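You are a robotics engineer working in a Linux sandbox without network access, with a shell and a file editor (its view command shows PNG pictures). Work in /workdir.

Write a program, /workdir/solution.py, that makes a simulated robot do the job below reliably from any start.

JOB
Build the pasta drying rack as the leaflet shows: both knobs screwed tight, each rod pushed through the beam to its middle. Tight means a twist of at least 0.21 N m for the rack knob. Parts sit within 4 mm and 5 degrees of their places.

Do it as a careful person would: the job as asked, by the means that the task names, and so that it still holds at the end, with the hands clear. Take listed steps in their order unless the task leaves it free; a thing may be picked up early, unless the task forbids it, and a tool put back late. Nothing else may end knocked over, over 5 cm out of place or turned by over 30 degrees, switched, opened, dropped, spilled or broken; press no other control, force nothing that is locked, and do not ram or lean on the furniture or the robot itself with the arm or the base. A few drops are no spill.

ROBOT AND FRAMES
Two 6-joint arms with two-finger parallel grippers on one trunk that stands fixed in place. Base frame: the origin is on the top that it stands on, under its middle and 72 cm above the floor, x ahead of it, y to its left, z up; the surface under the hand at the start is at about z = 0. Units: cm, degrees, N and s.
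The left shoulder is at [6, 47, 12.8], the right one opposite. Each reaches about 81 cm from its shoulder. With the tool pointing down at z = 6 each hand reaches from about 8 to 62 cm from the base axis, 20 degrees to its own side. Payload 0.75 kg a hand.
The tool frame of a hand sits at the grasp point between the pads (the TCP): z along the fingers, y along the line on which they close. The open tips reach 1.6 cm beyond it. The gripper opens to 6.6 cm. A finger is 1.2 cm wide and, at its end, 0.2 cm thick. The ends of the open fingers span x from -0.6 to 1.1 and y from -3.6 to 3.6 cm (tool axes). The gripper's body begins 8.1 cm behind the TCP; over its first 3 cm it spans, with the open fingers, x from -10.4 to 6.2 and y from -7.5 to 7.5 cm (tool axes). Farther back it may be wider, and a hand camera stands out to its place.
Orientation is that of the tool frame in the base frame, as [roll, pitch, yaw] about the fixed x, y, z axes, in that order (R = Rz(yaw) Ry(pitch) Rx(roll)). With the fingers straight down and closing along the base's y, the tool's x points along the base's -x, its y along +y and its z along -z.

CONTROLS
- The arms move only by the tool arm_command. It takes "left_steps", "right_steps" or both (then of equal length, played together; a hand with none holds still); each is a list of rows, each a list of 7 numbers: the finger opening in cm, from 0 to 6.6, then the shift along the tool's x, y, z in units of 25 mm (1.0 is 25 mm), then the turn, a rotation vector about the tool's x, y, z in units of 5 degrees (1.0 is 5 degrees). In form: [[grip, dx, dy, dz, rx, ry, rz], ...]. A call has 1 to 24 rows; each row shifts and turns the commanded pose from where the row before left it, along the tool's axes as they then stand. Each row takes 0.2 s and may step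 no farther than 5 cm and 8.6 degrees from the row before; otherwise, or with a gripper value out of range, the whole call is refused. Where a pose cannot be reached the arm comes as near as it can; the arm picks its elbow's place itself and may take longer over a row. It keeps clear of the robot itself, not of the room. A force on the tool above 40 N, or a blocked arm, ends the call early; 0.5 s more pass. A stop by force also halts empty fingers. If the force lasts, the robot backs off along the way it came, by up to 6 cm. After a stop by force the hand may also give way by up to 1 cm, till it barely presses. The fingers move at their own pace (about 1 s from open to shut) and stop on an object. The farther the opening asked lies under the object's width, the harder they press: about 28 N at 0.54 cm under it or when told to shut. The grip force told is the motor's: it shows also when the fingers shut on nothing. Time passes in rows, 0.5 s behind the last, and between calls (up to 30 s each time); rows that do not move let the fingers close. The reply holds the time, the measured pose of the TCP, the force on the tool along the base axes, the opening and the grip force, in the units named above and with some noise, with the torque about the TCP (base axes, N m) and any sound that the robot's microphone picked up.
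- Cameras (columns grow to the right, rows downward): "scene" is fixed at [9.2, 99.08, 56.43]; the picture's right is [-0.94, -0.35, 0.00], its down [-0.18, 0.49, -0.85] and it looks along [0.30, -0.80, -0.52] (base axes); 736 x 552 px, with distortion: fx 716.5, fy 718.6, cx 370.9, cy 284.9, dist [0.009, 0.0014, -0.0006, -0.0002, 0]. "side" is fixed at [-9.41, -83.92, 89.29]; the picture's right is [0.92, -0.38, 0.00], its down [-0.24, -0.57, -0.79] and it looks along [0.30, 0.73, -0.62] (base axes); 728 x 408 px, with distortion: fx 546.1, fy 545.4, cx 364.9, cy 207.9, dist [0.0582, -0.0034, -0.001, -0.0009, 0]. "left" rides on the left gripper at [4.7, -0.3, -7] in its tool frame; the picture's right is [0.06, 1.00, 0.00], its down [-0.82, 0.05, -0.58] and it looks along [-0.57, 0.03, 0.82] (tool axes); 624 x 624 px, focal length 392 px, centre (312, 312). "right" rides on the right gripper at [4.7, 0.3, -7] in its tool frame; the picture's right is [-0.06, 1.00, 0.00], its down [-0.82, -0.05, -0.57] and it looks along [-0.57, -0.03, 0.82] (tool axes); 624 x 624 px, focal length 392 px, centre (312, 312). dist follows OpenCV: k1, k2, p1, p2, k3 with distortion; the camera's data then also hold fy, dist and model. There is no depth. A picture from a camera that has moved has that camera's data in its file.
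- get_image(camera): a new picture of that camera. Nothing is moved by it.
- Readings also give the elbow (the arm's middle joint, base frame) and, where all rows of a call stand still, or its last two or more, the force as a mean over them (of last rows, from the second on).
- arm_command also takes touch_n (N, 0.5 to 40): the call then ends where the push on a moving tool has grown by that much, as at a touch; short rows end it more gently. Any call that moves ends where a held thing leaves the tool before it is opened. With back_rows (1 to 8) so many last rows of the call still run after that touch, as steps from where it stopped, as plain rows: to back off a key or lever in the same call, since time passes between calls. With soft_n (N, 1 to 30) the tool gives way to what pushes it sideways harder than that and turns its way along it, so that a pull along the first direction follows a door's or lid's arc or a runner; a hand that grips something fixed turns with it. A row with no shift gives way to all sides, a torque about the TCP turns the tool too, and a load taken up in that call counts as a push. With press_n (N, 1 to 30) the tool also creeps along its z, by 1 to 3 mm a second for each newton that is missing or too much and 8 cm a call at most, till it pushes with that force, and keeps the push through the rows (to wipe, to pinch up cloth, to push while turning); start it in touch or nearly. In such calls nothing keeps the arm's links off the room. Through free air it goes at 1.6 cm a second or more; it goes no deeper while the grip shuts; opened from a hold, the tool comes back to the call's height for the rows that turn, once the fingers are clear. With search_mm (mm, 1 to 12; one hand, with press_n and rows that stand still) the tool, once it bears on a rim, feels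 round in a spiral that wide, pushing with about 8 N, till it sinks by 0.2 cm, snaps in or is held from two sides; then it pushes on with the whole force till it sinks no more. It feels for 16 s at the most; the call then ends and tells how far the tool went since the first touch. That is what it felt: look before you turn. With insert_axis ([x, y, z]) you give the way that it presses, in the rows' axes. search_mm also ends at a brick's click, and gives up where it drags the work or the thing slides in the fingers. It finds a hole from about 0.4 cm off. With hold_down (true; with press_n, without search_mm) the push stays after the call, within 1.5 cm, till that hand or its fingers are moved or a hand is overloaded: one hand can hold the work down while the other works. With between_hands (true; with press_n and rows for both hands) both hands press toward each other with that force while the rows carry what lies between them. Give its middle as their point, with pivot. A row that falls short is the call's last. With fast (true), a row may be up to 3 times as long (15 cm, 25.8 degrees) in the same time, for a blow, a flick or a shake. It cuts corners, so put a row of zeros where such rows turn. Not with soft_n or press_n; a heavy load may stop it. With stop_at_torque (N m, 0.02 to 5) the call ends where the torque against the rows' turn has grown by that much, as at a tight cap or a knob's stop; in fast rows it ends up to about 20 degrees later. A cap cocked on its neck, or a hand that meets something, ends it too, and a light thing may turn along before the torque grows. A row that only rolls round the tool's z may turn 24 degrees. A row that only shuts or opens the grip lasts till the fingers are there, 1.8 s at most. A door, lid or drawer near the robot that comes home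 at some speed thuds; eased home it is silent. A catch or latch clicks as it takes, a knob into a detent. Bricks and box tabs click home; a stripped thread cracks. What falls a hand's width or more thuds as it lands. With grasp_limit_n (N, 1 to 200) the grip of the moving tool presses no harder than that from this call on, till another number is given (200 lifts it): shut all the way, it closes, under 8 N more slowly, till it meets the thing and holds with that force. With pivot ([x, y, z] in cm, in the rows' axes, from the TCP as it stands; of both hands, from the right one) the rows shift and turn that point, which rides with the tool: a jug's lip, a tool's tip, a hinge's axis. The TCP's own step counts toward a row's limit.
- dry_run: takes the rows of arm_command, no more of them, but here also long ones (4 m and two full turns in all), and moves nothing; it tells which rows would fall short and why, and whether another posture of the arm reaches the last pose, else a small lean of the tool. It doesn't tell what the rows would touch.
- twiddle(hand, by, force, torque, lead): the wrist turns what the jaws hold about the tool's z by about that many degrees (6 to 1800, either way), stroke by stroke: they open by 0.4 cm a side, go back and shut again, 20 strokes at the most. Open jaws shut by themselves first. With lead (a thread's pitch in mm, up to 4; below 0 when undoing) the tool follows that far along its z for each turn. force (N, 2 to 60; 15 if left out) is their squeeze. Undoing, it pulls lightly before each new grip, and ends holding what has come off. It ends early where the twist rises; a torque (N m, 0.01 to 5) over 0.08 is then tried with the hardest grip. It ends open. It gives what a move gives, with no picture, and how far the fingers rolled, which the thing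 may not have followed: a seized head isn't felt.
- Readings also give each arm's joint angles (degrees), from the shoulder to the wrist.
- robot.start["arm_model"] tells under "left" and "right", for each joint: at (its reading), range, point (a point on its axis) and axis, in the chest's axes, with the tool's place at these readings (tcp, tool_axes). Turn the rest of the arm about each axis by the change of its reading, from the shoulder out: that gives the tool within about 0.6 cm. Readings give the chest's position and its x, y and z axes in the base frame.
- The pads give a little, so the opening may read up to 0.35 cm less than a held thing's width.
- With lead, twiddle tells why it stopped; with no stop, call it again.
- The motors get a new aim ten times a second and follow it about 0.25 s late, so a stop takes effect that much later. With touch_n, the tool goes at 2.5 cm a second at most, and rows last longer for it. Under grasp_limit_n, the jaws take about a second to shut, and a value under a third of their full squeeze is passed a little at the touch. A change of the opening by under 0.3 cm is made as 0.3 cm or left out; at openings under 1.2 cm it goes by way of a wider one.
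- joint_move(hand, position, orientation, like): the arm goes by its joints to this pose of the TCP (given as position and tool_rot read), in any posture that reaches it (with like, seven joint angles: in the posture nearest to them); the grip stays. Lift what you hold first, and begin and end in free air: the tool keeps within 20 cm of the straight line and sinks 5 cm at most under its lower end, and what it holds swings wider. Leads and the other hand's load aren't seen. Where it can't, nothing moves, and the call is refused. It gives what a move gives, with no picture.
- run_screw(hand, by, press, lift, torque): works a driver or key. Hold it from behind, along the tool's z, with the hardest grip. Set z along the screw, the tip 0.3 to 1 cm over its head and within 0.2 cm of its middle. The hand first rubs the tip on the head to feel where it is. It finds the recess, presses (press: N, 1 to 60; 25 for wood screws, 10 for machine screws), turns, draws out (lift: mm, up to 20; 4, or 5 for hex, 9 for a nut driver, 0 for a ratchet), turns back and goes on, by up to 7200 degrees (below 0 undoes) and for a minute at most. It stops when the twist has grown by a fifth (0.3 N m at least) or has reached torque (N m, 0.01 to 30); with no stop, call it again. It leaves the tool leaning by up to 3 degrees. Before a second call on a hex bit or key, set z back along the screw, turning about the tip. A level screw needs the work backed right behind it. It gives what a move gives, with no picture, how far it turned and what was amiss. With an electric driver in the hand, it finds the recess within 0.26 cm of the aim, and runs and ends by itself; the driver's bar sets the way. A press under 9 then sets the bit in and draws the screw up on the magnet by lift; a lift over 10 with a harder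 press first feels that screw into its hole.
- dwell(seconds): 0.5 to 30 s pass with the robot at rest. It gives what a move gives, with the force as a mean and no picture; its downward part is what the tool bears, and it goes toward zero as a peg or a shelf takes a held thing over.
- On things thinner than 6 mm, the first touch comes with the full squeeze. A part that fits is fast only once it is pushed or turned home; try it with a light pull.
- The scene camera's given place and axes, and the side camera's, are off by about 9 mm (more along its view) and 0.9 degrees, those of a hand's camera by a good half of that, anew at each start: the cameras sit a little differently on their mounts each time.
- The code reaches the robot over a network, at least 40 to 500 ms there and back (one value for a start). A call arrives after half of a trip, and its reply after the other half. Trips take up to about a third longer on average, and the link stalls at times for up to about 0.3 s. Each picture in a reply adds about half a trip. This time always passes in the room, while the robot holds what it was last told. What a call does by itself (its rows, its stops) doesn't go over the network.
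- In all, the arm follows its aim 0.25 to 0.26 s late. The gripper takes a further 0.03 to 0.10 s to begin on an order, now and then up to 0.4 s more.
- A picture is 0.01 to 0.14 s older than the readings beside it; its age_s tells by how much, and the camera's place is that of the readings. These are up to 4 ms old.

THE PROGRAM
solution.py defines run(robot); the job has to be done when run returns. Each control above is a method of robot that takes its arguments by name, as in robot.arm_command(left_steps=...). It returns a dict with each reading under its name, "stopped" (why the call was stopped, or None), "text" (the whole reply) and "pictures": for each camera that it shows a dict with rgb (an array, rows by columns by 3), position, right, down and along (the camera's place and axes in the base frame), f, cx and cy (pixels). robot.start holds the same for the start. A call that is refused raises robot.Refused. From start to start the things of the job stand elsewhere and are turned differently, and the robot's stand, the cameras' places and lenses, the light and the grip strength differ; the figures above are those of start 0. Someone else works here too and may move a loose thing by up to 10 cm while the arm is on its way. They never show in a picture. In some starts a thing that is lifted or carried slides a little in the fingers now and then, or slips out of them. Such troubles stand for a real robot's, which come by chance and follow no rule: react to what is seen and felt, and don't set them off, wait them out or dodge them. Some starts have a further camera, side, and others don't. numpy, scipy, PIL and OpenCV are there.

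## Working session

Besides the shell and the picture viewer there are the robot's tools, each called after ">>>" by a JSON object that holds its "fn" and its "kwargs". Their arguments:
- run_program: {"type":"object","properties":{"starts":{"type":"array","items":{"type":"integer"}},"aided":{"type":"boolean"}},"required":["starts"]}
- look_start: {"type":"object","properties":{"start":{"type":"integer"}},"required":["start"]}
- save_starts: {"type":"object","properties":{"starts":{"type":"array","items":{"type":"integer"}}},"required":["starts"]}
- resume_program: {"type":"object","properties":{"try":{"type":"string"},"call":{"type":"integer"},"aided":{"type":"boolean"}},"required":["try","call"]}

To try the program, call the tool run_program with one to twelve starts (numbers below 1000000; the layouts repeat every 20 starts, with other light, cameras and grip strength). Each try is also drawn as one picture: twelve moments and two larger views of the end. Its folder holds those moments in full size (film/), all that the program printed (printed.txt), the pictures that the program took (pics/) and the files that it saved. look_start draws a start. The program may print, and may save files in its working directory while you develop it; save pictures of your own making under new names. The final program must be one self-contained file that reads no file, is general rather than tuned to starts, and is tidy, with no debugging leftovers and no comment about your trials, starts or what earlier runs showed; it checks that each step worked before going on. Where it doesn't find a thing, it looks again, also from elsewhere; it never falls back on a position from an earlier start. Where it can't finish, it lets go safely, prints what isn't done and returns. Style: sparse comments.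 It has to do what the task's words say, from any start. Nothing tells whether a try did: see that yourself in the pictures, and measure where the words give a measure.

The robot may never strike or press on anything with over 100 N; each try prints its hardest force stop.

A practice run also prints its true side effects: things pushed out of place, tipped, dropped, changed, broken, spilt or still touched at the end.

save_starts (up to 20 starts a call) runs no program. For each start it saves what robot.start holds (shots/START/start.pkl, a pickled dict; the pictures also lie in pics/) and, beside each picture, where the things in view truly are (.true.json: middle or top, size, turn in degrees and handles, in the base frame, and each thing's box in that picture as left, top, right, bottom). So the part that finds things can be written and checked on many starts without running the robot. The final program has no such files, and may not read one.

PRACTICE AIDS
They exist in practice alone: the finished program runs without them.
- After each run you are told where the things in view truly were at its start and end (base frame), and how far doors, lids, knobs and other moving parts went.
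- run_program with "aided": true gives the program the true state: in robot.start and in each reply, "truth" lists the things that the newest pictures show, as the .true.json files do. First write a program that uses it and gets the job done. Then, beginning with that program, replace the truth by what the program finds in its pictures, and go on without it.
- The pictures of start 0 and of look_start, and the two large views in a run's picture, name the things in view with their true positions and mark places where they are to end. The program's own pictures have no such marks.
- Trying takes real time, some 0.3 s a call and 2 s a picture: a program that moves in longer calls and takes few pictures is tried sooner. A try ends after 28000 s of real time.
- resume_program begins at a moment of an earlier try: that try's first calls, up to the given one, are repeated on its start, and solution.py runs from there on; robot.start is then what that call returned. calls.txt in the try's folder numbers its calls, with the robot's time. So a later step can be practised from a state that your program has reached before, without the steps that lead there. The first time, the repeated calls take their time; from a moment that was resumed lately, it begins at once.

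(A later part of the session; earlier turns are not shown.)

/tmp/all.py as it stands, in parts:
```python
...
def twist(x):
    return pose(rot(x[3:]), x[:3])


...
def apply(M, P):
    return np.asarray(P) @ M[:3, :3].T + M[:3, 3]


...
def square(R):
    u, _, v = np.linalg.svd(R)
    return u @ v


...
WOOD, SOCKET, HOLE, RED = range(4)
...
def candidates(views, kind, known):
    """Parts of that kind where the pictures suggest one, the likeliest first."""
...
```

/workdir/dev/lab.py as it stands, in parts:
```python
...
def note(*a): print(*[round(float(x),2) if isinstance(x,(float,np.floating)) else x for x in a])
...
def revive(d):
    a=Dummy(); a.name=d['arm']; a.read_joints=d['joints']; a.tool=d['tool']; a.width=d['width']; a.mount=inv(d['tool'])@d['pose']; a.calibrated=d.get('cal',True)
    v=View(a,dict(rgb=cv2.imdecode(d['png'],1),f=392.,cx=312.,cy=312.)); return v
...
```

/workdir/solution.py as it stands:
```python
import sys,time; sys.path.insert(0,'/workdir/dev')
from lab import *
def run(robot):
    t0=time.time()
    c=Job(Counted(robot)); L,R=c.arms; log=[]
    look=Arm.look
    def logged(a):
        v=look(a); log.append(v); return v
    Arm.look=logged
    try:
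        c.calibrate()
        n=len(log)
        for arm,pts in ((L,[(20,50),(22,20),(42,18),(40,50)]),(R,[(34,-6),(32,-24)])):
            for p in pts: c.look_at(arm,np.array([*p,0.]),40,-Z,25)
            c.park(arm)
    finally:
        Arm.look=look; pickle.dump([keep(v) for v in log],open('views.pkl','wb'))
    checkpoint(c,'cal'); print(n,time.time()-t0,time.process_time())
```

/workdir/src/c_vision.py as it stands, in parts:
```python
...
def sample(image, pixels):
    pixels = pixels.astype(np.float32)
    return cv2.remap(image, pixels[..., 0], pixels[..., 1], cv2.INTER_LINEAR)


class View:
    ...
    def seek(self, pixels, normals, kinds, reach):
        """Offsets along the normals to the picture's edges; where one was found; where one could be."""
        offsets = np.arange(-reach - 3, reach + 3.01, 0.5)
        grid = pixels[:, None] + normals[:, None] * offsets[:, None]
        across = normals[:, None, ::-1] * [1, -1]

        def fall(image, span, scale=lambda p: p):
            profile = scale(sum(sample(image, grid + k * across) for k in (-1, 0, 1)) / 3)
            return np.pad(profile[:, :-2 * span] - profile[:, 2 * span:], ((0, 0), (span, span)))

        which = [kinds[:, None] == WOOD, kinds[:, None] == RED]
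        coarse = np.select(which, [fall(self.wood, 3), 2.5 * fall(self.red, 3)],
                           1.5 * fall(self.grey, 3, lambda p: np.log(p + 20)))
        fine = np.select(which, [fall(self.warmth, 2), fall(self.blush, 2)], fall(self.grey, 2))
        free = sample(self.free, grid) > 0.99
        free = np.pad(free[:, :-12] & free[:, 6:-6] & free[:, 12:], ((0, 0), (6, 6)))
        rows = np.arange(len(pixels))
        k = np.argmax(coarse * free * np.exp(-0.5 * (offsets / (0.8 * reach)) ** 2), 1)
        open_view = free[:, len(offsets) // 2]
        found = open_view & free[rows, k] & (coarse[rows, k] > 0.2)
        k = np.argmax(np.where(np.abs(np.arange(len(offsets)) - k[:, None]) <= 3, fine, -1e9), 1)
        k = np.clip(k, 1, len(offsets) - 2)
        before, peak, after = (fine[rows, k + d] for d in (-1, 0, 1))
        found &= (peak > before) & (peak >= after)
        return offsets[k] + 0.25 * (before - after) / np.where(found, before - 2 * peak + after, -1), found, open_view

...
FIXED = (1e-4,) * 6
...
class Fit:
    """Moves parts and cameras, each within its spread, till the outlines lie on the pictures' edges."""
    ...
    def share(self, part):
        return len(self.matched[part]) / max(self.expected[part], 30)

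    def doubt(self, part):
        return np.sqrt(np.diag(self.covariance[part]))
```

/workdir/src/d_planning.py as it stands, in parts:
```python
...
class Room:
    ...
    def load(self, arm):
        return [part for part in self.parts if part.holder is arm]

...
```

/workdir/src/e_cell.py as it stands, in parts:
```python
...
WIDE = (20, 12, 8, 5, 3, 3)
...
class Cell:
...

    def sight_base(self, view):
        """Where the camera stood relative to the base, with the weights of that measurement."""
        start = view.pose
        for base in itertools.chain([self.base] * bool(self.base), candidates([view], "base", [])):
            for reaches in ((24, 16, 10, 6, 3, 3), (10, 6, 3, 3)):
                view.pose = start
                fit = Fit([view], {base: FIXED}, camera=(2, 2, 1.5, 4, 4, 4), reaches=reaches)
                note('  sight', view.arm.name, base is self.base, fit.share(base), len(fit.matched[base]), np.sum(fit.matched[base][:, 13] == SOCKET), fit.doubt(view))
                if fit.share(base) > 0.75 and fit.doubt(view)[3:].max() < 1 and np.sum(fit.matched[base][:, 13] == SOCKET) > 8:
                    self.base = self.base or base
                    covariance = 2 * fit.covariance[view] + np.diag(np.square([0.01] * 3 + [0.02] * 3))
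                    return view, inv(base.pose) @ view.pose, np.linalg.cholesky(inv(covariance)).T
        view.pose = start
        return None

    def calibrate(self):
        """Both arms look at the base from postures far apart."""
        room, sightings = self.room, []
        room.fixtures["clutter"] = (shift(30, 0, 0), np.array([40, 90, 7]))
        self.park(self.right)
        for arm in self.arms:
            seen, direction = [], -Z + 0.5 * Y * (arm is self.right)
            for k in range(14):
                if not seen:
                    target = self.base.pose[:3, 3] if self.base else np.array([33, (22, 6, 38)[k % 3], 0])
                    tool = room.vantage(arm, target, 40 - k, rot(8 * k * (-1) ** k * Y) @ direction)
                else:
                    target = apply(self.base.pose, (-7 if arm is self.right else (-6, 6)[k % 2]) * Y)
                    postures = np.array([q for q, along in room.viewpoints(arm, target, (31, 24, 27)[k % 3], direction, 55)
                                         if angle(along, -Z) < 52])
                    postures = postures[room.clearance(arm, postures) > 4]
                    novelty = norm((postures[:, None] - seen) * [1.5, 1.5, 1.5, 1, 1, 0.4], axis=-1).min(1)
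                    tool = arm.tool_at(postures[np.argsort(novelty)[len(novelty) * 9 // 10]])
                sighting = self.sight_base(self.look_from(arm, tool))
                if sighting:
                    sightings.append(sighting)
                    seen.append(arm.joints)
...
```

```bash
cd /workdir; for r in 021 022 023 025 028 030; do echo "#### $r"; cat runs/${r}_start0/solution.py; done; cat dev/t16.py dev/lay.py dev/m.py dev/plot.py
```

```text
#### 021
import sys; sys.path.insert(0,'/workdir/dev')
from lab import *
def run(robot):
    c=restore(robot,'020_start0/posts'); L,R=c.arms; room=c.room; base=c.base
    for p in room.parts: p.outline=OUTLINES[p.kind]
    for p in c.posts: p.hand_to(base)
    rack=[base]+c.posts
    post=c.posts[1]
    def grasp(turn,B): return B@pose(rot(turn*Z)@rot(-58*Y)@rot(180*Z)@DOWN,(0,14,6.2))
    goal=base.pose@shift(0,8,0)
    L.jaws(5.0)
    for turn in (-90,0,90):
        g=grasp(turn,base.pose)
        if room.fits(L,g,0.3,skip=[post]) and room.fits(L,g@shift(-5*Z),0.5) and L.posture(grasp(turn,goal)) is not None: break
    note('turn',turn)
    v=c.look_from(L,g@shift(-5*Z)); b0=base.pose
    f=c.fit([v],{base:(.5,.5,.2,.2,.2,2)}); note('fit',[(p.kind,round(f.share(p),2)) for p in rack],untwist(inv(b0)@base.pose)); overlay(v,room.parts,'a0.png')
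    g=grasp(turn,base.pose)
    L.move(g,0.8,rest=1); L.jaws(0); rd(c,L,'grip')
    base.hand_to(L)
    for k in range(2):
        L.move(goal@shift(0,4*k-4,0)@inv(base.place),0.4,free=False); rd(c,L,'drag')
    base.hand_to(None); note(base.pose[:3,3],heading(base.pose[:3,0]))
    L.jaws(5.0); L.move(L.tool@shift(-5*Z),rest=2)
    v=L.look(); b0=base.pose; tr(c,'base','post')
    f=c.fit([v],{base:(.5,.5,.2,.2,.2,2)}); note('fit',[(p.kind,round(f.share(p),2)) for p in rack],untwist(inv(b0)@base.pose)); overlay(v,room.parts,'a1.png')
    checkpoint(c,'slid')
    beam=c.beam
    def grasps(beam):
        for lean in (20,14,8):
            yield pose(rot(heading(-beam.pose[:3,1])*Z)@rot(-lean*Y)@DOWN,(*beam.pose[:2,3],2.1))
    c.pick(L,beam,grasps,5.5,2.73); rd(c,L,'beam'); p0=beam.place
    v=L.look(); overlay(v,room.parts,'a2.png'); tr(c,'beam')
    L.move(shift(8*Z)@L.tool)
    def holding(*o): return base.pose@shift(o)@shift(0,0,26.4+1.4-1.3)@inv(beam.place)
    room.travel(L,holding(-4,0,2))
    c.call('dwell',seconds=.5)
    f=c.in_hand(beam); note('in hand',f.share(beam),untwist(inv(p0)@beam.place),f.doubt(beam))
    vs=[]
    for k,o in enumerate([(-4,0,2),(-4,20,2),(4,20,2),(4,0,2)]):
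        L.move(holding(*o),2,rest=2); v=L.look(); vs.append(v); overlay(v,room.parts,f'b{k}.png'); tr(c,'beam'); note('  model',beam.pose[:3,3]-[.9,.07,0],heading(beam.pose[:3,1]))
    b0=base.pose
    f=c.fit(vs,{base:(.5,.5,.2,.2,.2,2)}); note('fit',[(p.kind,round(f.share(p),2)) for p in rack],untwist(inv(b0)@base.pose))
    pickle.dump(vs[0].rgb,open('x.pkl','wb'))
    L.move(holding(0,0,1),0.5,rest=2)
    checkpoint(c,'hover')
    for z in (.4,0,-.3,-.6,-1,-1.5):
        L.move(holding(0,0,z),0.1,free=z>0); note(z,untwist(inv(base.pose@shift(0,0,26.5))@beam.pose),L.force)
    v=L.look(); overlay(v,room.parts,'a3.png'); tr(c,'beam','post')
#### 022
import sys; sys.path.insert(0,'/workdir/dev')
from lab import *
def run(robot):
    c=restore(robot,'021_start0/slid'); L,R=c.arms; room=c.room; base=c.base; rack=[base]+c.posts
    room.fixtures['leaflet']=(pose(rot(-45*Y),[c.beam.pose[0,3]+5,0,0])@shift(0,0,-30),np.array([60,100,30]))
    beam=c.beam
    def grasps(beam):
        for lean in (20,14,8):
            yield pose(rot(heading(-beam.pose[:3,1])*Z)@rot(-lean*Y)@DOWN,(*beam.pose[:2,3],2.1))
    c.pick(L,beam,grasps,5.5,2.73); rd(c,L,'beam'); p0=beam.place
    v=L.look(); overlay(v,room.parts,'a2.png'); tr(c,'beam')
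    L.move(shift(8*Z)@L.tool)
    def holding(*o): return base.pose@shift(o)@shift(0,0,26.4+1.4-1.3)@inv(beam.place)
    room.travel(L,holding(-4,0,2))
    c.call('dwell',seconds=.5)
    f=c.in_hand(beam); note('in hand',f.share(beam),untwist(inv(p0)@beam.place),f.doubt(beam))
    vs=[]
    for k,o in enumerate([(-4,0,2),(-4,20,2),(4,20,2),(4,0,2)]):
        L.move(holding(*o),2,rest=2); v=L.look(); vs.append(v); overlay(v,room.parts,f'b{k}.png'); tr(c,'beam'); note('  model',beam.pose[:3,3]-[.9,.07,0],heading(beam.pose[:3,1]))
    b0=base.pose
    f=c.fit(vs,{base:(.5,.5,.2,.2,.2,2)}); note('fit',[(p.kind,round(f.share(p),2)) for p in rack],untwist(inv(b0)@base.pose))
    pickle.dump(vs[0].rgb,open('x.pkl','wb'))
    L.move(holding(0,0,1),0.5,rest=2)
    checkpoint(c,'hover')
    for z in (.4,0,-.3,-.6,-1,-1.5):
        L.move(holding(0,0,z),0.1,free=z>0); note(z,untwist(inv(base.pose@shift(0,0,26.5))@beam.pose),L.force)
    v=L.look(); overlay(v,room.parts,'a3.png'); tr(c,'beam','post')
#### 023
import sys; sys.path.insert(0,'/workdir/dev')
from lab import *
def run(robot):
    c=restore(robot,'022_start0/hover'); L,R=c.arms; room=c.room; base=c.base; rack=[base]+c.posts; beam=c.beam
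    def holding(*o): return base.pose@shift(o)@shift(0,0,26.4+1.4-1.3)@inv(beam.place)
    for k,(t,d,dr) in enumerate([((0,-8,24),24,(1,.5,-.2)),((0,-12,24),18,(.35,1,-.25))]):
        v=c.look_at(R,apply(base.pose,t),d,base.pose[:3,:3]@dr,25); overlay(v,room.parts,f'r{k}.png'); pickle.dump(v.rgb,open(f'r{k}.pkl','wb'))
        note(v.pose[:3,3])
    c.park(R)
    for z in (.4,-.3,-1,-2,-3,-3.7):
        L.move(holding(0,-.2,z),0.15,free=z>0); note(z,untwist(inv(base.pose@shift(0,0,26.5))@beam.pose),L.force)
    c.let_go(beam,5.0); beam.pose=base.pose@shift(0,0,22.6); beam.hand_to(base); rack.append(beam)
    L.move(L.tool@shift(-6*Z)); L.look(); tr(c,'beam','post')
    knob=c.knobs[0]
    def grasps(k):
        for yaw in (0,30,-30,60,-60,90,-90): yield pose(rot(yaw*Z)@DOWN,(*k.pose[:2,3],2.3))
    c.pick(L,knob,grasps,5.0,2.95); rd(c,L,'knob'); note(knob.place[:3,3])
    L.move(shift(8*Z)@L.tool,rest=2); p0=knob.place
    v=L.look(); f=c.fit([v],{knob:(.3,.3,.3,2,2,.01)},camera=FIXED); note('in hand',f.share(knob),knob.place[:3,3],knob.place[:3,2],f.doubt(knob)); overlay(v,room.parts,'a0.png')
    def over(yaw,*o): return base.pose@shift(0,-14,25.1+1.2)@shift(o)@pose(rot(yaw*Z)@DOWN)@shift(-knob.place[:3,3])
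    vs=[]
    for k,yaw in enumerate((90,0)):
        v=c.look_from(L,over(yaw,0,0,3)); vs.append(v); overlay(v,room.parts,f'a{k+1}.png')
    b0=base.pose
    f=c.fit(vs,{base:(.3,.3,.2,.2,.2,1)}); note('fit',[(p.kind,round(f.share(p),2)) for p in rack],untwist(inv(b0)@base.pose))
    room.travel(L,over(90,0,0,1.5)); g=over(90,0,0,.4); L.move(g,.3); L.settle(g); note(L.joints); L.look(); tr(c,'knob','post')
    checkpoint(c,'knob')
    for z in (0,-.2,-.4,-.6):
        L.move(over(90,0,0,z),.1,free=False); note(z,apply(inv(base.pose@shift(0,-14,26.3)),knob.pose[:3,3]),L.force)
    L.look(); tr(c,'knob','post')
    for k in range(3):
        r=c.call('twiddle',hand='left',by=[360,1800,1800][k],lead=1.0,torque=0.3); rd(c,L,'tw'); note(r['t'],L.joints)
        v=L.look(); overlay(v,[],f'b{k}.png'); tr(c,'knob','post','base')
#### 025
import sys; sys.path.insert(0,'/workdir/dev')
from lab import *
def run(robot):
    c=restore(robot,'023_start0/knob'); L,R=c.arms; room=c.room; base=c.base; beam=c.beam; knob=c.knobs[0]
    knob.place=pose(knob.place[:3,:3],(0.02,0,.95))
    def t(tag=''):
        tq=c.reading['left_wrist_torque']; F=L.force
        L.look()
        print(tag,'j6 %.1f'%L.joints[5],'tcp',apply(inv(seat),L.tool[:3,3]),F,tq,L.width,[(x['centre'],x['yaw'],x['foot_top_z']) for x in truth(c.robot.last,'knob') if x['centre'][2]>9],[x['yaw'] for x in truth(c.robot.last,'base')])
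    seat=base.pose@shift(0,-14,25.2)
    def over(z,j6):
        q=L.posture(seat@pose(DOWN,(0,0,z+.95)),-30); q[5]=j6; return L.tool_at(q)
    def roll(to,step=20,**kw):
        d=to-L.joints[5]; n=int(abs(d)/step)+1
        return L.send([[L.grip,0,0,0,0,0,d/n/5]]*n,**kw)
    for z in (1.3,1.0,.7,.4):
        L.move(over(z,-150),.1,free=False); t(z)
    z=.7
    for k in range(10):
        s=roll(150,15,stop_at_torque=.12); t('fwd'); 
        if s: break
        z-=.083
        L.jaws(4.0); roll(-150); L.move(over(z,-150),.3,rest=1); L.jaws(0)
    knob.pose=seat; knob.hand_to(base)
    checkpoint(c,'snug')
    if L.joints[5]>90:
        L.jaws(4.0); roll(-100); L.move(over(0,-100),.3,rest=1); L.jaws(0)
    for k in range(14):
        L.send([[0,0,0,0,0,0,.4]]*2+[[0]*7]*2); t('step')
        if abs(c.reading['left_wrist_torque'][2])>.42: break
    print(extra(c))
    L.jaws(4.5); L.move(shift(5*Z)@L.tool)
    knob=c.knobs[1]
    def grasps(k):
        for yaw in (0,30,-30,60,-60,90,-90): yield pose(rot(yaw*Z)@DOWN,(*k.pose[:2,3],2.3))
    c.pick(L,knob,grasps,5.0,2.9); rd(c,L,'knob'); note(knob.place[:3,3])
    L.move(shift(8*Z)@L.tool,rest=2)
    seat=base.pose@shift(0,14,25.2)
    room.travel(L,over(4,-150)); L.move(over(1.6,-150),.4); L.settle(over(1.6,-150)); t()
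    for z in (1.0,.7,.4):
        L.move(over(z,-150),.1,free=False); t(z)
    z=.7
    for k in range(10):
        s=roll(150,15,stop_at_torque=.3); t('fwd'); 
        if s: break
        z-=.083
        L.jaws(4.0); roll(-150); L.move(over(z,-150),.3,rest=1); L.jaws(0)
    print(extra(c))
    knob.pose=seat; knob.hand_to(base)
    L.jaws(4.5); L.move(shift(5*Z)@L.tool)
    checkpoint(c,'knobs')
#### 028
import sys; sys.path.insert(0,'/workdir/dev')
from lab import *
def run(robot):
    c=restore(robot,'025_start0/snug'); L,R=c.arms; room=c.room; base=c.base; beam=c.beam; knob=c.knobs[1]
    c.robot.n=222; L.grip=5.0; L.command=L.tool_at(L.read_joints,0)
    room.feet=Room(c.arms).feet; room.fixtures.pop('left'); room.fixtures.pop('right')
    def t(tag=''):
        tq=c.reading['left_wrist_torque']; F=L.force
        print(tag,'j6 %.1f'%L.joints[5],'tcp',apply(inv(seat),L.tool[:3,3]),F,tq,L.width,[(x['centre'],x['yaw']) for x in truth(c.robot.last,'knob') if x['centre'][1]>30],[x['yaw'] for x in truth(c.robot.last,'base')])
    def over(z,j6):
        q=L.posture(seat@pose(DOWN,(0,0,z+.95)),-30); q[5]=j6; return L.tool_at(q)
    def roll(to,step=20,**kw):
        d=to-L.joints[5]; n=int(abs(d)/step)+1
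        return L.send([[L.grip,0,0,0,0,0,d/n/5]]*n,**kw)
    g=pose(rot(-58*Z)@DOWN,(15.0,33.35,2.3)); room.travel(L,shift(5*Z)@g); L.move(g,.5,rest=1); L.jaws(0); knob.hand_to(L); rd(c,L); note(knob.place[:3,3])
    L.move(shift(8*Z)@L.tool,rest=2)
    seat=base.pose@shift(0,14,25.2)
    room.travel(L,over(4,-150)); L.move(over(1.6,-150),.4); L.settle(over(1.6,-150)); L.look(); t()
    for z in (1.0,.7,.4):
        L.move(over(z,-150),.1,free=False); t(z)
    z=.7
    for k in range(10):
        s=roll(150,12,stop_at_torque=.08); t('fwd'); 
        if s: break
        z-=.083
        L.jaws(4.0); roll(-150); L.move(over(z,-150),.3,rest=1); L.jaws(0)
    L.jaws(4.0); roll(-100); L.move(over(0,-100),.3,rest=1); L.jaws(0)
    for k in range(25):
        L.send([[0,0,0,0,0,0,.6]]); t('step')
        if abs(c.reading['left_wrist_torque'][2])>.42: break
    knob.pose=seat; knob.hand_to(base)
    L.jaws(4.5); L.move(shift(5*Z)@L.tool); L.look(); t()
    checkpoint(c,'knobs')
    rod=max(c.rods,key=lambda p:p.pose[1,3])
    def grasps(p):
        for lean,roll in itertools.product((25,),(0,-10,-20,-30,-40)): yield pose(rot(heading(p.pose[:3,0])*Z)@rot(roll*X)@rot(-lean*Y)@DOWN,apply(p.pose,-3.5*X))@shift(-.6*Z)
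    c.pick(L,rod,grasps,2.8,.95); rd(c,L,'rod'); note(rod.place); overlay(L.look(),room.parts,'a0.png')
    L.move(shift(8*Z)@L.tool,rest=2)
    hole=beam.pose@shift(-1.4,0,0)
    def holding(*o):
        ax=rod.place[:3,0]; y=unit(Y-ax*ax[1]); F=pose(np.c_[ax,y,np.cross(ax,y)],rod.place[:3,3]+12*ax)
        return hole@shift(o)@inv(F)
    v=c.look_from(L,holding(-3,0,-1)); overlay(v,room.parts,'a1.png'); tr(c,'rod','beam')
    checkpoint(c,'rod')
#### 030
import sys; sys.path.insert(0,'/workdir/dev')
from lab import *
def run(robot):
    c=restore(robot,'028_start0/knobs'); L,R=c.arms; room=c.room; base=c.base; beam=c.beam
    note(L.joints,inv(L.command)@L.tool_at(L.read_joints,0)); resync(c,L)
    rod=max(c.rods,key=lambda p:p.pose[1,3])
    def grasps(p):
        for lean,roll in itertools.product((25,),(0,-10,-20,-30,-40)): yield pose(rot(heading(p.pose[:3,0])*Z)@rot(roll*X)@rot(-lean*Y)@DOWN,apply(p.pose,-3.5*X))@shift(-.6*Z)
    c.pick(L,rod,grasps,2.8,.9); rd(c,L,'rod')
    L.move(shift(8*Z)@L.tool,rest=2)
    def holding(*o):
        ax=rod.place[:3,0]; y=unit(Y-ax*ax[1]); F=pose(np.c_[ax,y,np.cross(ax,y)],rod.place[:3,3]+12*ax)
        return beam.pose@shift(-1.4,0,0)@shift(o)@inv(F)
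    def t(tag):
        T=c.robot.last; g=lambda n:[(x['centre'],x['yaw'],x['tilt']) for x in truth(T,n) if n!='rod' or x['centre'][2]>5]
        print(tag,'tip',apply(inv(beam.pose@shift(-1.4,0,0))@rod.pose,12*X),'F',L.force,g('base'),g('beam'),g('rod'),extra(c) or '')
    c.look_from(L,holding(-4,0,-1)); p0=rod.place; f=c.in_hand(rod); note('hand',f.share(rod),untwist(inv(p0)@rod.place),f.doubt(rod))
    for k,o in enumerate([(-2,0,-1),(-.7,0,-.8)]):
        L.move(holding(*o),.5,rest=2); v=L.look(); b0=base.pose; e0=beam.pose
        f=c.fit([v],{base:(.4,.4,.1,.1,.1,1),beam:(.3,.3,.1,.2,.5,.8)}); note('fit',f.share(base),f.share(beam),untwist(inv(b0)@base.pose),untwist(inv(e0)@beam.pose),f.doubt(beam)); overlay(v,room.parts,f'a{k}.png')
    g=holding(-.4,0,0); L.move(g,.3); L.settle(g,apply(rod.place,12*X)); overlay(L.look(),room.parts,'a2.png'); t('hover')
    checkpoint(c,'hover')
    for x in (0,.3,.6,1,1.5,2,2.5,3,4,5):
        L.move(holding(x,0,0),.15,free=False); t(x)
        b=truth(c.robot.last,'beam')[0]
        if b['centre'][0]>34.8: break
    overlay(L.look(),room.parts,'a3.png')
import sys; sys.path.insert(0,'/workdir/dev')
from lab import *
from plot import grid
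ims=[]
for run,ks in (('032_start4',(0,1,2,3,5,8,11,13)),('032_start1',(-1,-2,-3,-4))):
    V=views_of(run)
    for k in ks:
        v=V[k]; b=next(candidates([v],'base',[]),None)
        if b: f=Fit([v],{b:FIXED},camera=(2,2,1.5,4,4,4),reaches=(24,16,10,6,3,3))
        ims.append(cv2.resize(marked(v,[b] if b else []),(420,420),interpolation=cv2.INTER_AREA))
grid(ims,4)
import sys,json; sys.path.insert(0,'/workdir/dev')
from lab import *
from plot import grid
def things(s):
    T={}
    for f in glob.glob(f'/workdir/shots/{s}/pics/*.true.json'):
        for t in json.load(open(f))['things']: T[(t['name'],tuple(t['centre']))]=t
    return list(T.values())
class Fake:
    def __init__(s,n): s.start=pickle.load(open(f'/workdir/shots/{n}/start.pkl','rb'))
def world(s):
    c=Job(Fake(s)); T=things(s)
    b=[t for t in T if t['name']=='drying rack base'][0]
    c.base=Part('base',pose(rot(Z*((b['yaw']+180)%180-90)),b['centre']))
    from_truth(c,T,np.zeros(3)); return c,T
if __name__=='__main__':
    ims=[]
    for s in range(20):
        im=np.full((200,390,3),255,np.uint8); f=lambda p:(int((72-p[1])*3),int((62-p[0])*3))
        for t in things(s):
            R=rot(Z*t['yaw']); sz=np.array(t['size'],float)
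            if t['name']=='rack post': sz=np.array([2.2,25.9,2])
            P=[np.array(t['centre'])+R@(sz/2*[a,b,0]) for a,b in((1,1),(1,-1),(-1,-1),(-1,1))]
            cv2.polylines(im,[np.array([f(p) for p in P])],1,(0,0,255) if 'knob' in t['name'] else (0,0,0),1,cv2.LINE_AA)
        c,_=world(s)
        for a in c.arms: cv2.circle(im,f(a.shoulder),12,(255,0,0)); 
        cv2.circle(im,f(c.left.shoulder),45*3,(255,150,0)); cv2.putText(im,str(s),(4,14),0,.5,(0,0,0)); cv2.rectangle(im,(0,0),(389,199),(128,128,128))
        ims.append(im)
        if s<4: print(c.left.lengths,c.left.shoulder,c.left.crook,c.left.limits.tolist())
    grid(ims,4)
import sys,cv2,numpy as np
from plot import grid
n=int(sys.argv[1]); sc=float(sys.argv[2])
ims=[cv2.imread(f) for f in sys.argv[3:]]
h,w=int(ims[0].shape[0]*sc),int(ims[0].shape[1]*sc)
ims=[cv2.resize(i,(w,h),interpolation=cv2.INTER_AREA if sc<1 else cv2.INTER_CUBIC) for i in ims]
for i,f in zip(ims,sys.argv[3:]): cv2.putText(i,f.split('/')[-1][:-4],(4,h-8),0,.5,(255,255,0),1,cv2.LINE_AA)
grid(ims,n)
import cv2, numpy as np
COL=[(200,0,0),(0,0,220),(0,150,0),(0,140,220),(180,0,180),(120,120,0),(0,0,0)]
def panel(series,title='',w=520,h=300,x=None):
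    im=np.full((h,w,3),255,np.uint8); a=np.concatenate([np.ravel(s) for s in series]); lo,hi=a.min(),a.max(); hi+=1e-6
    for v in np.linspace(lo,hi,5):
        y=int(h-15-(v-lo)/(hi-lo)*(h-45)); cv2.line(im,(45,y),(w,y),(220,220,220)); cv2.putText(im,f'{v:.2f}',(0,y+4),0,.4,(0,0,0))
    for k,s in enumerate(series):
        xs=np.arange(len(s)) if x is None else np.array(x)-x[0]
        p=np.c_[50+xs/max(xs.max(),1e-9)*(w-60),h-15-(np.array(s)-lo)/(hi-lo)*(h-45)].astype(int)
        cv2.polylines(im,[p],False,COL[k%7],1,cv2.LINE_AA)
        for u in p: cv2.circle(im,tuple(u),2,COL[k%7],-1)
    cv2.putText(im,title,(50,16),0,.5,(0,0,0)); return im
def grid(ims,n,path='/workdir/pics/a.png'):
    ims=list(ims)+[np.zeros_like(ims[0])]*(-len(ims)%n)
    cv2.imwrite(path,np.vstack([np.hstack(ims[i:i+n]) for i in range(0,len(ims),n)]))
```

View /workdir/start0/pics/000_scene.png

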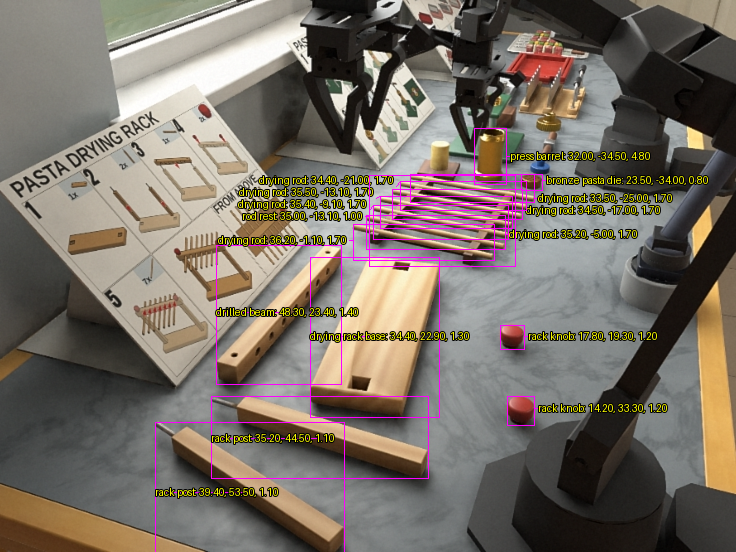

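```bash
cd /workdir; python dev/t16.py; python dev/lay.py >/dev/null; cp pics/a.png pics/lay.png; python dev/t16.py; ls runs/032_start4 runs/032_start1; tail -30 runs/032_start1/printed.txt
```

```text
runs/032_start1:
calls.txt
film
film.png
pics
printed.txt
solution.py
views.pkl

runs/032_start4:
calls.txt
film
film.png
pics
printed.txt
solution.py
views.pkl
  sight right False 0.16 38 12 [0.59 0.54 0.48 1.04 1.29 0.42]
  sight right True 0.65 137 7 [0.43 0.16 0.1  0.24 0.96 0.43]
  sight right True 0.66 139 7 [0.42 0.16 0.1  0.25 0.96 0.42]
  sight right False 0.61 123 33 [0.21 0.07 0.11 0.15 0.52 0.24]
  sight right False 0.62 126 24 [0.2  0.12 0.08 0.28 0.49 0.27]
  sight right False 0.36 85 8 [0.26 0.2  0.3  0.36 0.62 0.33]
  sight right False 0.33 80 8 [0.34 0.23 0.38 0.44 0.83 0.42]
  sight right True 0.38 87 12 [0.78 0.8  1.05 1.53 1.47 0.65]
  sight right True 0.31 74 12 [1.51 1.5  1.47 2.14 2.32 1.31]
  sight right False 0.57 125 21 [0.21 0.33 0.15 0.57 0.43 0.39]
  sight right False 0.38 87 12 [0.78 0.82 1.05 1.57 1.47 0.66]
  sight right False 0.4 69 3 [1.7  1.83 1.47 1.62 1.15 1.04]
  sight right False 0.4 69 3 [1.77 1.83 1.47 1.62 1.19 1.08]
  sight right True 0.98 157 12 [0.45 0.2  0.05 0.49 1.1  0.39]
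  sight right True 0.47 77 5 [1.12 1.21 0.48 3.01 2.85 0.91]
  sight right False 0.98 157 12 [0.52 0.23 0.05 0.55 1.27 0.45]
  sight right False 0.36 60 4 [0.56 0.64 0.47 1.88 2.06 1.37]
  sight right False 0.34 79 9 [0.32 0.28 0.5  0.52 0.83 0.31]
  sight right False 0.35 81 10 [0.29 0.29 0.48 0.53 0.77 0.29]
Traceback (most recent call last):
  File "solution.py", line 11, in run
    c.calibrate()
    ~~~~~~~~~~~^^
  File "/tmp/all.py", line 829, in calibrate
    raise Trouble(f"the {arm.name} camera does not make out the base")
lab.Trouble: the right camera does not make out the base
```

View /workdir/pics/a.png

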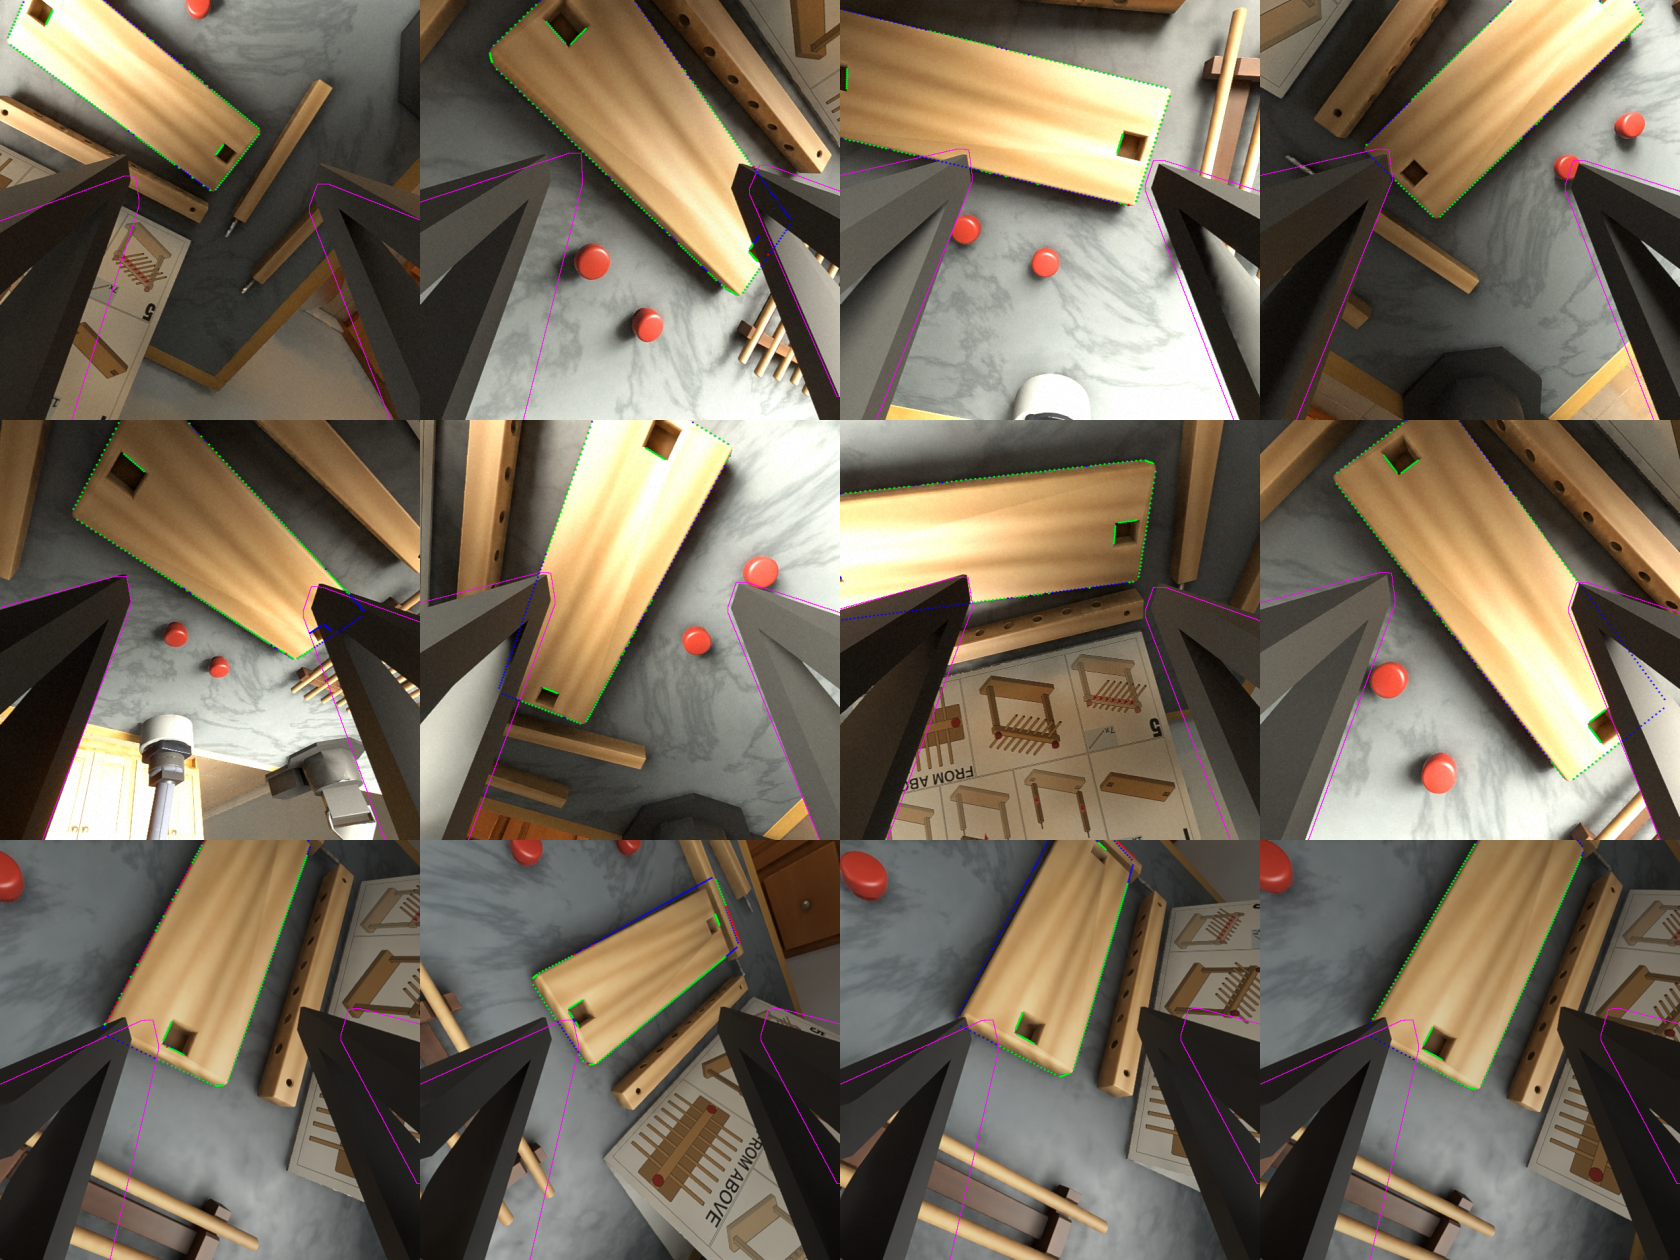

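View /workdir/pics/lay.png

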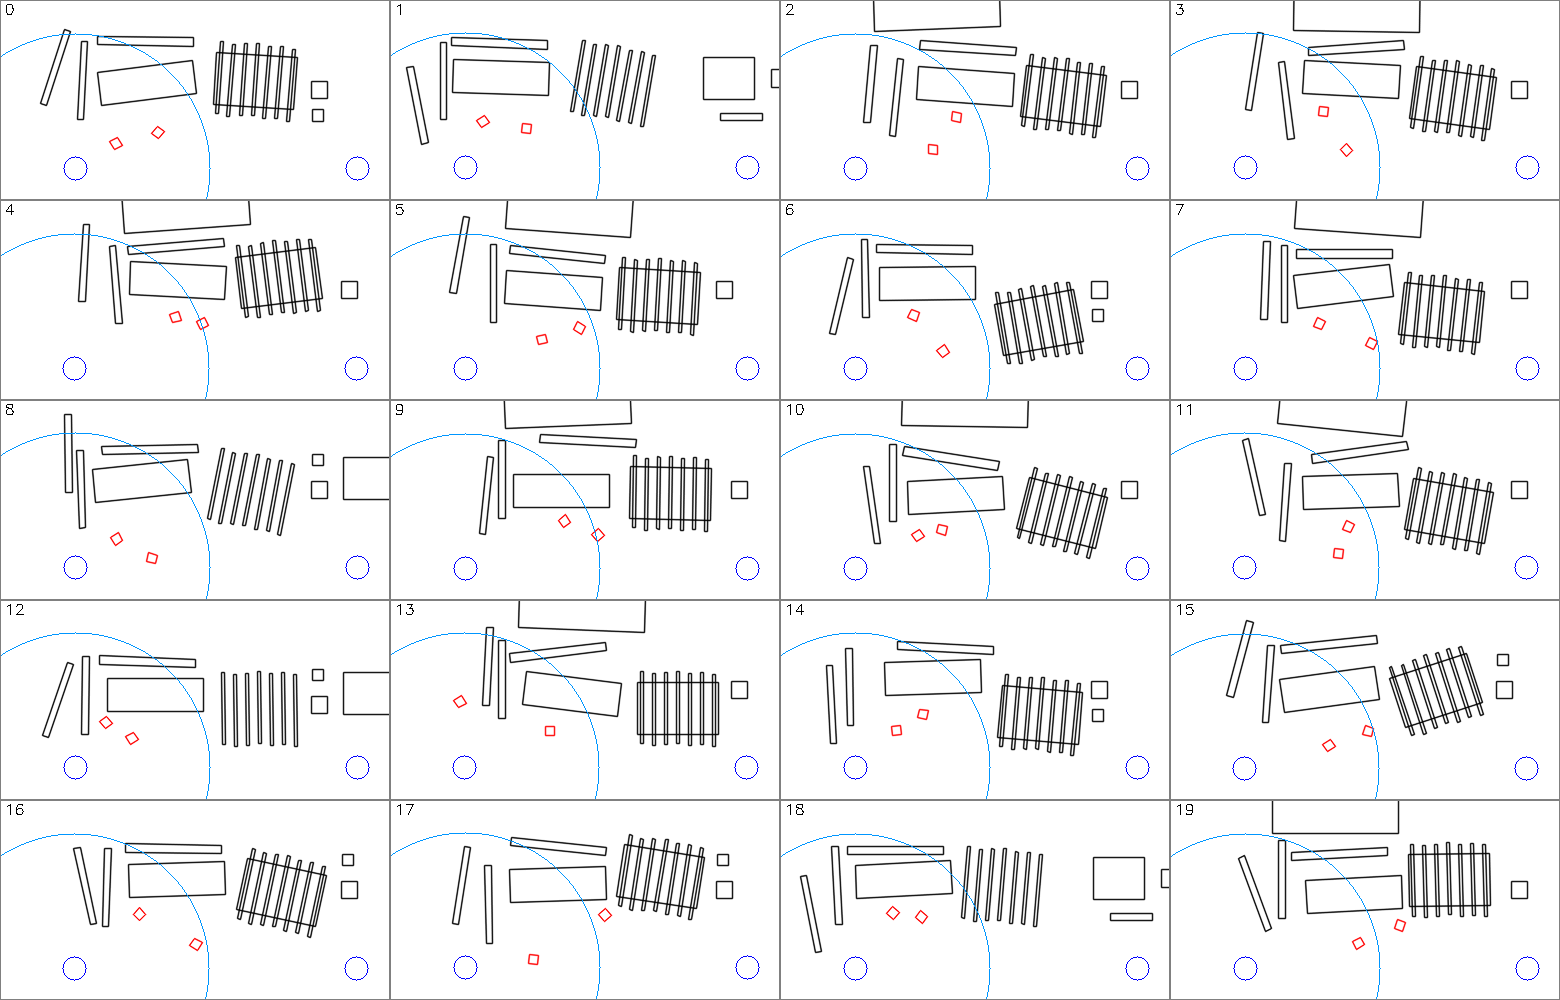

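```bash
cd /workdir; python - <<'E'
import re
s=open('src/c_vision.py').read()
old=s[s.index("        which = [kinds[:, None] == WOOD"):s.index("        free = sample(self.free, grid) > 0.99")]
new='''        shade = fall(self.grey, 3, lambda p: np.log(p + 20))
        contrast = 0.8 * np.minimum(np.abs(shade), 0.45)
        which = [kinds[:, None] == WOOD, kinds[:, None] == RED]
        coarse = np.select(which, [fall(self.wood, 3) + contrast * np.roll(sample(self.wood, grid), 3, 1),
                                   2.5 * fall(self.red, 3)], 1.5 * shade)
        fine = np.select(which, [fall(self.warmth, 2), fall(self.blush, 2)], fall(self.grey, 2))
'''
open('src/c_vision.py','w').write(s.replace(old,new))
E
cat > dev/t17.py <<'E'
import sys,time; sys.path.insert(0,'/workdir/dev')
from lab import *
from plot import grid
ims=[]
for run in sys.argv[1:]:
    D=pickle.load(open(f'/workdir/runs/{run}/views.pkl','rb'))
    for k,d in enumerate(D):
        d['cal']=False; v=revive(d); t=time.time()
        out=[]; start=v.pose
        for b in itertools.islice(candidates([v],'base',[]),1):
            for n in ([0]*6,[0,0,2,0,0,0],[0,0,-2,0,0,0]):
              for reaches in ((24,16,10,6,3,3),(10,6,3,3)):
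                v.pose=start@twist(n)
                f=Fit([v],{b:FIXED},camera=(2,2,1.5,4,4,4),reaches=reaches)
                out.append('%.2f/%d/%d/%.1f'%(f.share(b),len(f.matched[b]),np.sum(f.matched[b][:,13]==SOCKET),f.doubt(v)[3:].max()))
        print(k,d['arm'][0],*out,'%.1f'%(time.time()-t))
E
python dev/t17.py 032_start4 032_start1
```

```text
0 l 0.97/193/24/0.7 0.96/191/24/0.7 0.97/192/24/0.7 0.85/168/24/1.1 0.97/192/24/0.7 0.95/189/24/0.7 0.5
1 l 0.99/192/41/0.3 0.99/192/41/0.3 0.99/192/41/0.3 0.58/101/12/1.4 0.99/192/41/0.3 0.99/192/41/0.3 0.5
2 l 0.89/139/24/1.3 0.70/113/7/2.8 0.70/113/7/2.8 0.69/112/7/2.8 0.89/139/24/1.3 0.13/24/0/2.5 0.5
3 l 0.89/127/1/1.3 0.89/127/1/1.3 0.89/126/0/1.2 0.90/128/0/1.2 0.90/128/1/1.3 0.91/130/1/1.3 0.5
4 l 0.71/109/11/1.2 0.59/94/0/2.9 0.62/98/3/2.9 0.33/41/6/3.1 0.59/97/3/2.9 0.15/40/0/3.9 0.5
5 l 0.98/161/12/0.4 0.98/160/12/0.4 0.98/161/12/0.4 0.98/161/12/0.4 0.98/161/12/0.4 0.43/77/1/2.4 0.5
6 l 0.94/167/24/0.5 0.94/168/24/0.5 0.95/169/24/0.5 0.50/85/12/0.7 0.94/168/24/0.5 0.73/133/1/0.7 0.5
7 l 0.98/132/12/0.6 0.98/132/12/0.6 0.99/133/12/0.6 0.98/132/12/0.6 0.98/132/12/0.6 0.99/133/12/0.6 0.5
8 l 0.92/141/24/0.6 0.93/143/24/0.6 0.92/142/24/0.6 0.66/98/4/2.3 0.92/142/24/0.6 0.55/92/12/1.4 0.5
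9 l 0.99/222/34/0.3 0.99/222/34/0.3 0.99/222/34/0.3 0.99/222/34/0.3 0.99/222/34/0.3 0.51/116/12/0.6 0.5
10 l 0.3
11 l 0.98/160/24/0.4 0.99/161/24/0.4 0.98/160/24/0.4 0.64/114/9/0.7 0.98/159/24/0.4 0.57/103/8/0.9 0.5
12 l 0.93/155/12/0.5 0.94/156/12/0.5 0.94/156/12/0.5 0.94/156/12/0.5 0.94/156/12/0.5 0.61/107/12/0.8 0.5
13 l 0.90/161/40/0.3 0.90/160/40/0.3 0.91/162/40/0.3 0.13/34/7/2.4 0.92/163/40/0.3 0.63/97/4/2.4 0.5
0 l 1.00/125/0/1.8 1.00/125/0/1.8 1.00/125/0/1.8 1.00/125/0/1.8 1.00/124/0/1.9 1.00/124/0/1.9 0.5
1 l 0.4
2 l 0.70/155/0/1.4 0.70/155/0/1.4 0.70/155/0/1.5 0.70/155/0/1.5 0.70/155/0/1.4 0.70/155/0/1.3 0.5
3 l 0.92/159/5/0.8 0.92/159/5/0.8 0.92/159/5/0.8 0.92/159/5/0.8 0.92/159/5/0.8 0.85/143/1/1.6 0.5
4 l 1.00/121/12/0.4 1.00/121/12/0.3 1.00/121/12/0.4 0.42/47/1/2.9 1.00/121/12/0.3 0.62/79/12/1.8 0.5
5 l 0.75/120/0/0.8 0.75/120/0/0.8 0.75/120/0/0.8 0.75/120/0/0.8 0.75/120/0/0.8 0.69/130/0/0.8 0.5
6 l 1.00/173/12/0.7 1.00/173/12/0.7 1.00/173/12/0.7 1.00/173/12/0.7 1.00/173/12/0.7 1.00/173/12/0.7 0.5
7 l 0.82/116/0/0.7 0.82/116/0/0.7 0.77/101/5/2.2 0.46/60/0/3.7 0.84/118/12/1.6 0.51/77/12/2.6 0.5
8 l 1.00/151/13/1.1 1.00/151/13/1.1 0.87/120/7/2.3 0.62/80/6/2.6 1.00/150/13/1.2 0.49/85/0/2.5 0.5
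9 l 1.00/196/24/0.4 1.00/196/24/0.4 1.00/196/24/0.4 1.00/196/24/0.4 1.00/196/24/0.4 1.00/196/24/0.4 0.5
10 l 1.00/165/24/0.4 1.00/165/24/0.4 0.70/117/8/0.6 0.31/49/1/3.2 1.00/165/24/0.4 1.00/165/24/0.4 0.5
11 l 0.75/107/0/2.9 0.75/107/0/2.9 0.75/107/0/2.9 0.68/100/0/3.0 0.75/107/0/2.9 0.75/107/0/2.9 0.5
12 l 1.00/161/12/0.7 1.00/161/12/0.7 1.00/161/12/0.7 1.00/161/12/0.7 1.00/161/12/0.7 1.00/161/12/0.7 0.5
13 r 0.59/141/0/0.4 1.00/237/24/0.4 0.59/141/0/0.4 0.58/138/0/0.5 1.00/237/24/0.4 1.00/237/24/0.4 0.5
14 r 0.98/265/47/0.3 0.98/265/47/0.3 0.56/152/24/0.6 0.56/150/24/0.6 0.99/266/47/0.3 0.99/266/47/0.3 0.5
15 r 0.61/151/0/0.5 1.00/247/24/0.5 0.60/149/0/0.4 0.60/150/0/0.5 1.00/247/24/0.5 1.00/247/24/0.5 0.5
16 r 1.00/260/36/0.3 1.00/260/36/0.3 0.73/183/5/0.4 0.49/124/12/1.7 1.00/260/36/0.3 1.00/260/36/0.3 0.6
17 r 0.59/157/24/0.4 0.60/158/24/0.4 0.60/160/24/0.4 0.58/148/24/0.4 0.59/156/24/0.4 0.98/258/47/0.3 0.5
18 r 0.45/123/11/0.6 0.42/110/0/0.7 0.45/123/11/0.6 0.44/120/11/0.6 0.40/105/0/1.3 0.42/110/0/1.0 0.5
19 r 0.58/156/24/0.5 0.49/128/18/0.5 0.35/95/12/1.0 0.36/68/12/2.6 0.59/158/24/0.5 0.45/109/12/1.0 0.5
20 r 1.00/200/24/0.4 1.00/200/24/0.4 1.00/200/24/0.4 0.65/114/11/1.3 1.00/200/24/0.4 0.57/124/12/1.1 0.5
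21 r 1.00/159/12/1.5 1.00/159/12/1.5 1.00/159/12/1.5 0.23/29/12/3.9 1.00/159/12/1.6 1.00/159/12/1.6 0.5
22 r 0.67/153/22/0.3 0.46/105/21/1.2 0.46/107/0/1.1 0.14/31/13/1.9 0.67/153/22/0.3 0.67/153/22/0.3 0.5
23 r 1.00/166/13/1.0 1.00/163/11/1.5 1.00/165/12/1.5 0.13/18/4/2.7 1.00/166/13/1.2 1.00/166/13/1.2 0.5
24 r 0.64/133/36/0.5 0.65/135/36/0.5 0.64/134/36/0.5 0.24/41/23/2.2 0.62/130/36/0.5 0.63/132/36/0.5 0.5
25 r 0.60/128/12/0.6 0.60/128/12/0.6 0.60/128/12/0.6 0.41/90/12/1.6 0.57/125/21/0.6 0.66/166/12/0.8 0.5
26 r 1.00/160/12/1.0 1.00/166/14/0.5 1.00/160/12/1.1 0.15/26/13/2.6 1.00/160/12/1.0 1.00/160/12/1.0 0.5
```

```bash
cd /workdir; python - <<'E'
s=open('src/e_cell.py').read()
old=s[s.index("    def sight_base(self, view):"):s.index("    def calibrate(self):")]
new='''    def sight_base(self, view):
        """Where the camera stood relative to the base, with the weights of that measurement."""
        start = view.pose
        bases = [self.base] * bool(self.base) + list(itertools.islice(candidates([view], "base", []), 1))
        for k, base in itertools.product(range(10), bases):
            view.pose = start @ twist(self.room.random.normal(size=6) * [0.3, 0.3, 1.5, 0.5, 0.5, 0.5] * (k > 1))
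            fit = Fit([view], {base: FIXED}, camera=(2, 2, 1.5, 4, 4, 4), reaches=((10, 6, 3, 3), WIDE)[k % 2])
            if fit.share(base) > 0.87 and fit.doubt(view)[3:].max() < 1.6 and np.sum(fit.matched[base][:, 13] == SOCKET) > 8:
                note('  sight', view.arm.name, k, base is self.base, fit.share(base), len(fit.matched[base]), fit.doubt(view)[3:].max())
                self.base = self.base or base
                covariance = 2 * fit.covariance[view] + np.diag(np.square([0.01] * 3 + [0.02] * 3))
                return view, inv(base.pose) @ view.pose, np.linalg.cholesky(inv(covariance)).T
        note('  no sight', view.arm.name)
        return None

'''
s=s.replace(old,new)
s=s.replace("target = apply(self.base.pose, (-7 if arm is self.right else (-6, 6)[k % 2]) * Y)","target = apply(self.base.pose, (-4 if arm is self.right else (-4, 4)[k % 2]) * Y)")
s=s.replace("(31, 24, 27)[k % 3]","(33, 26, 29)[k % 3]")
open('src/e_cell.py','w').write(s)
E
```

```text
(no output)
```

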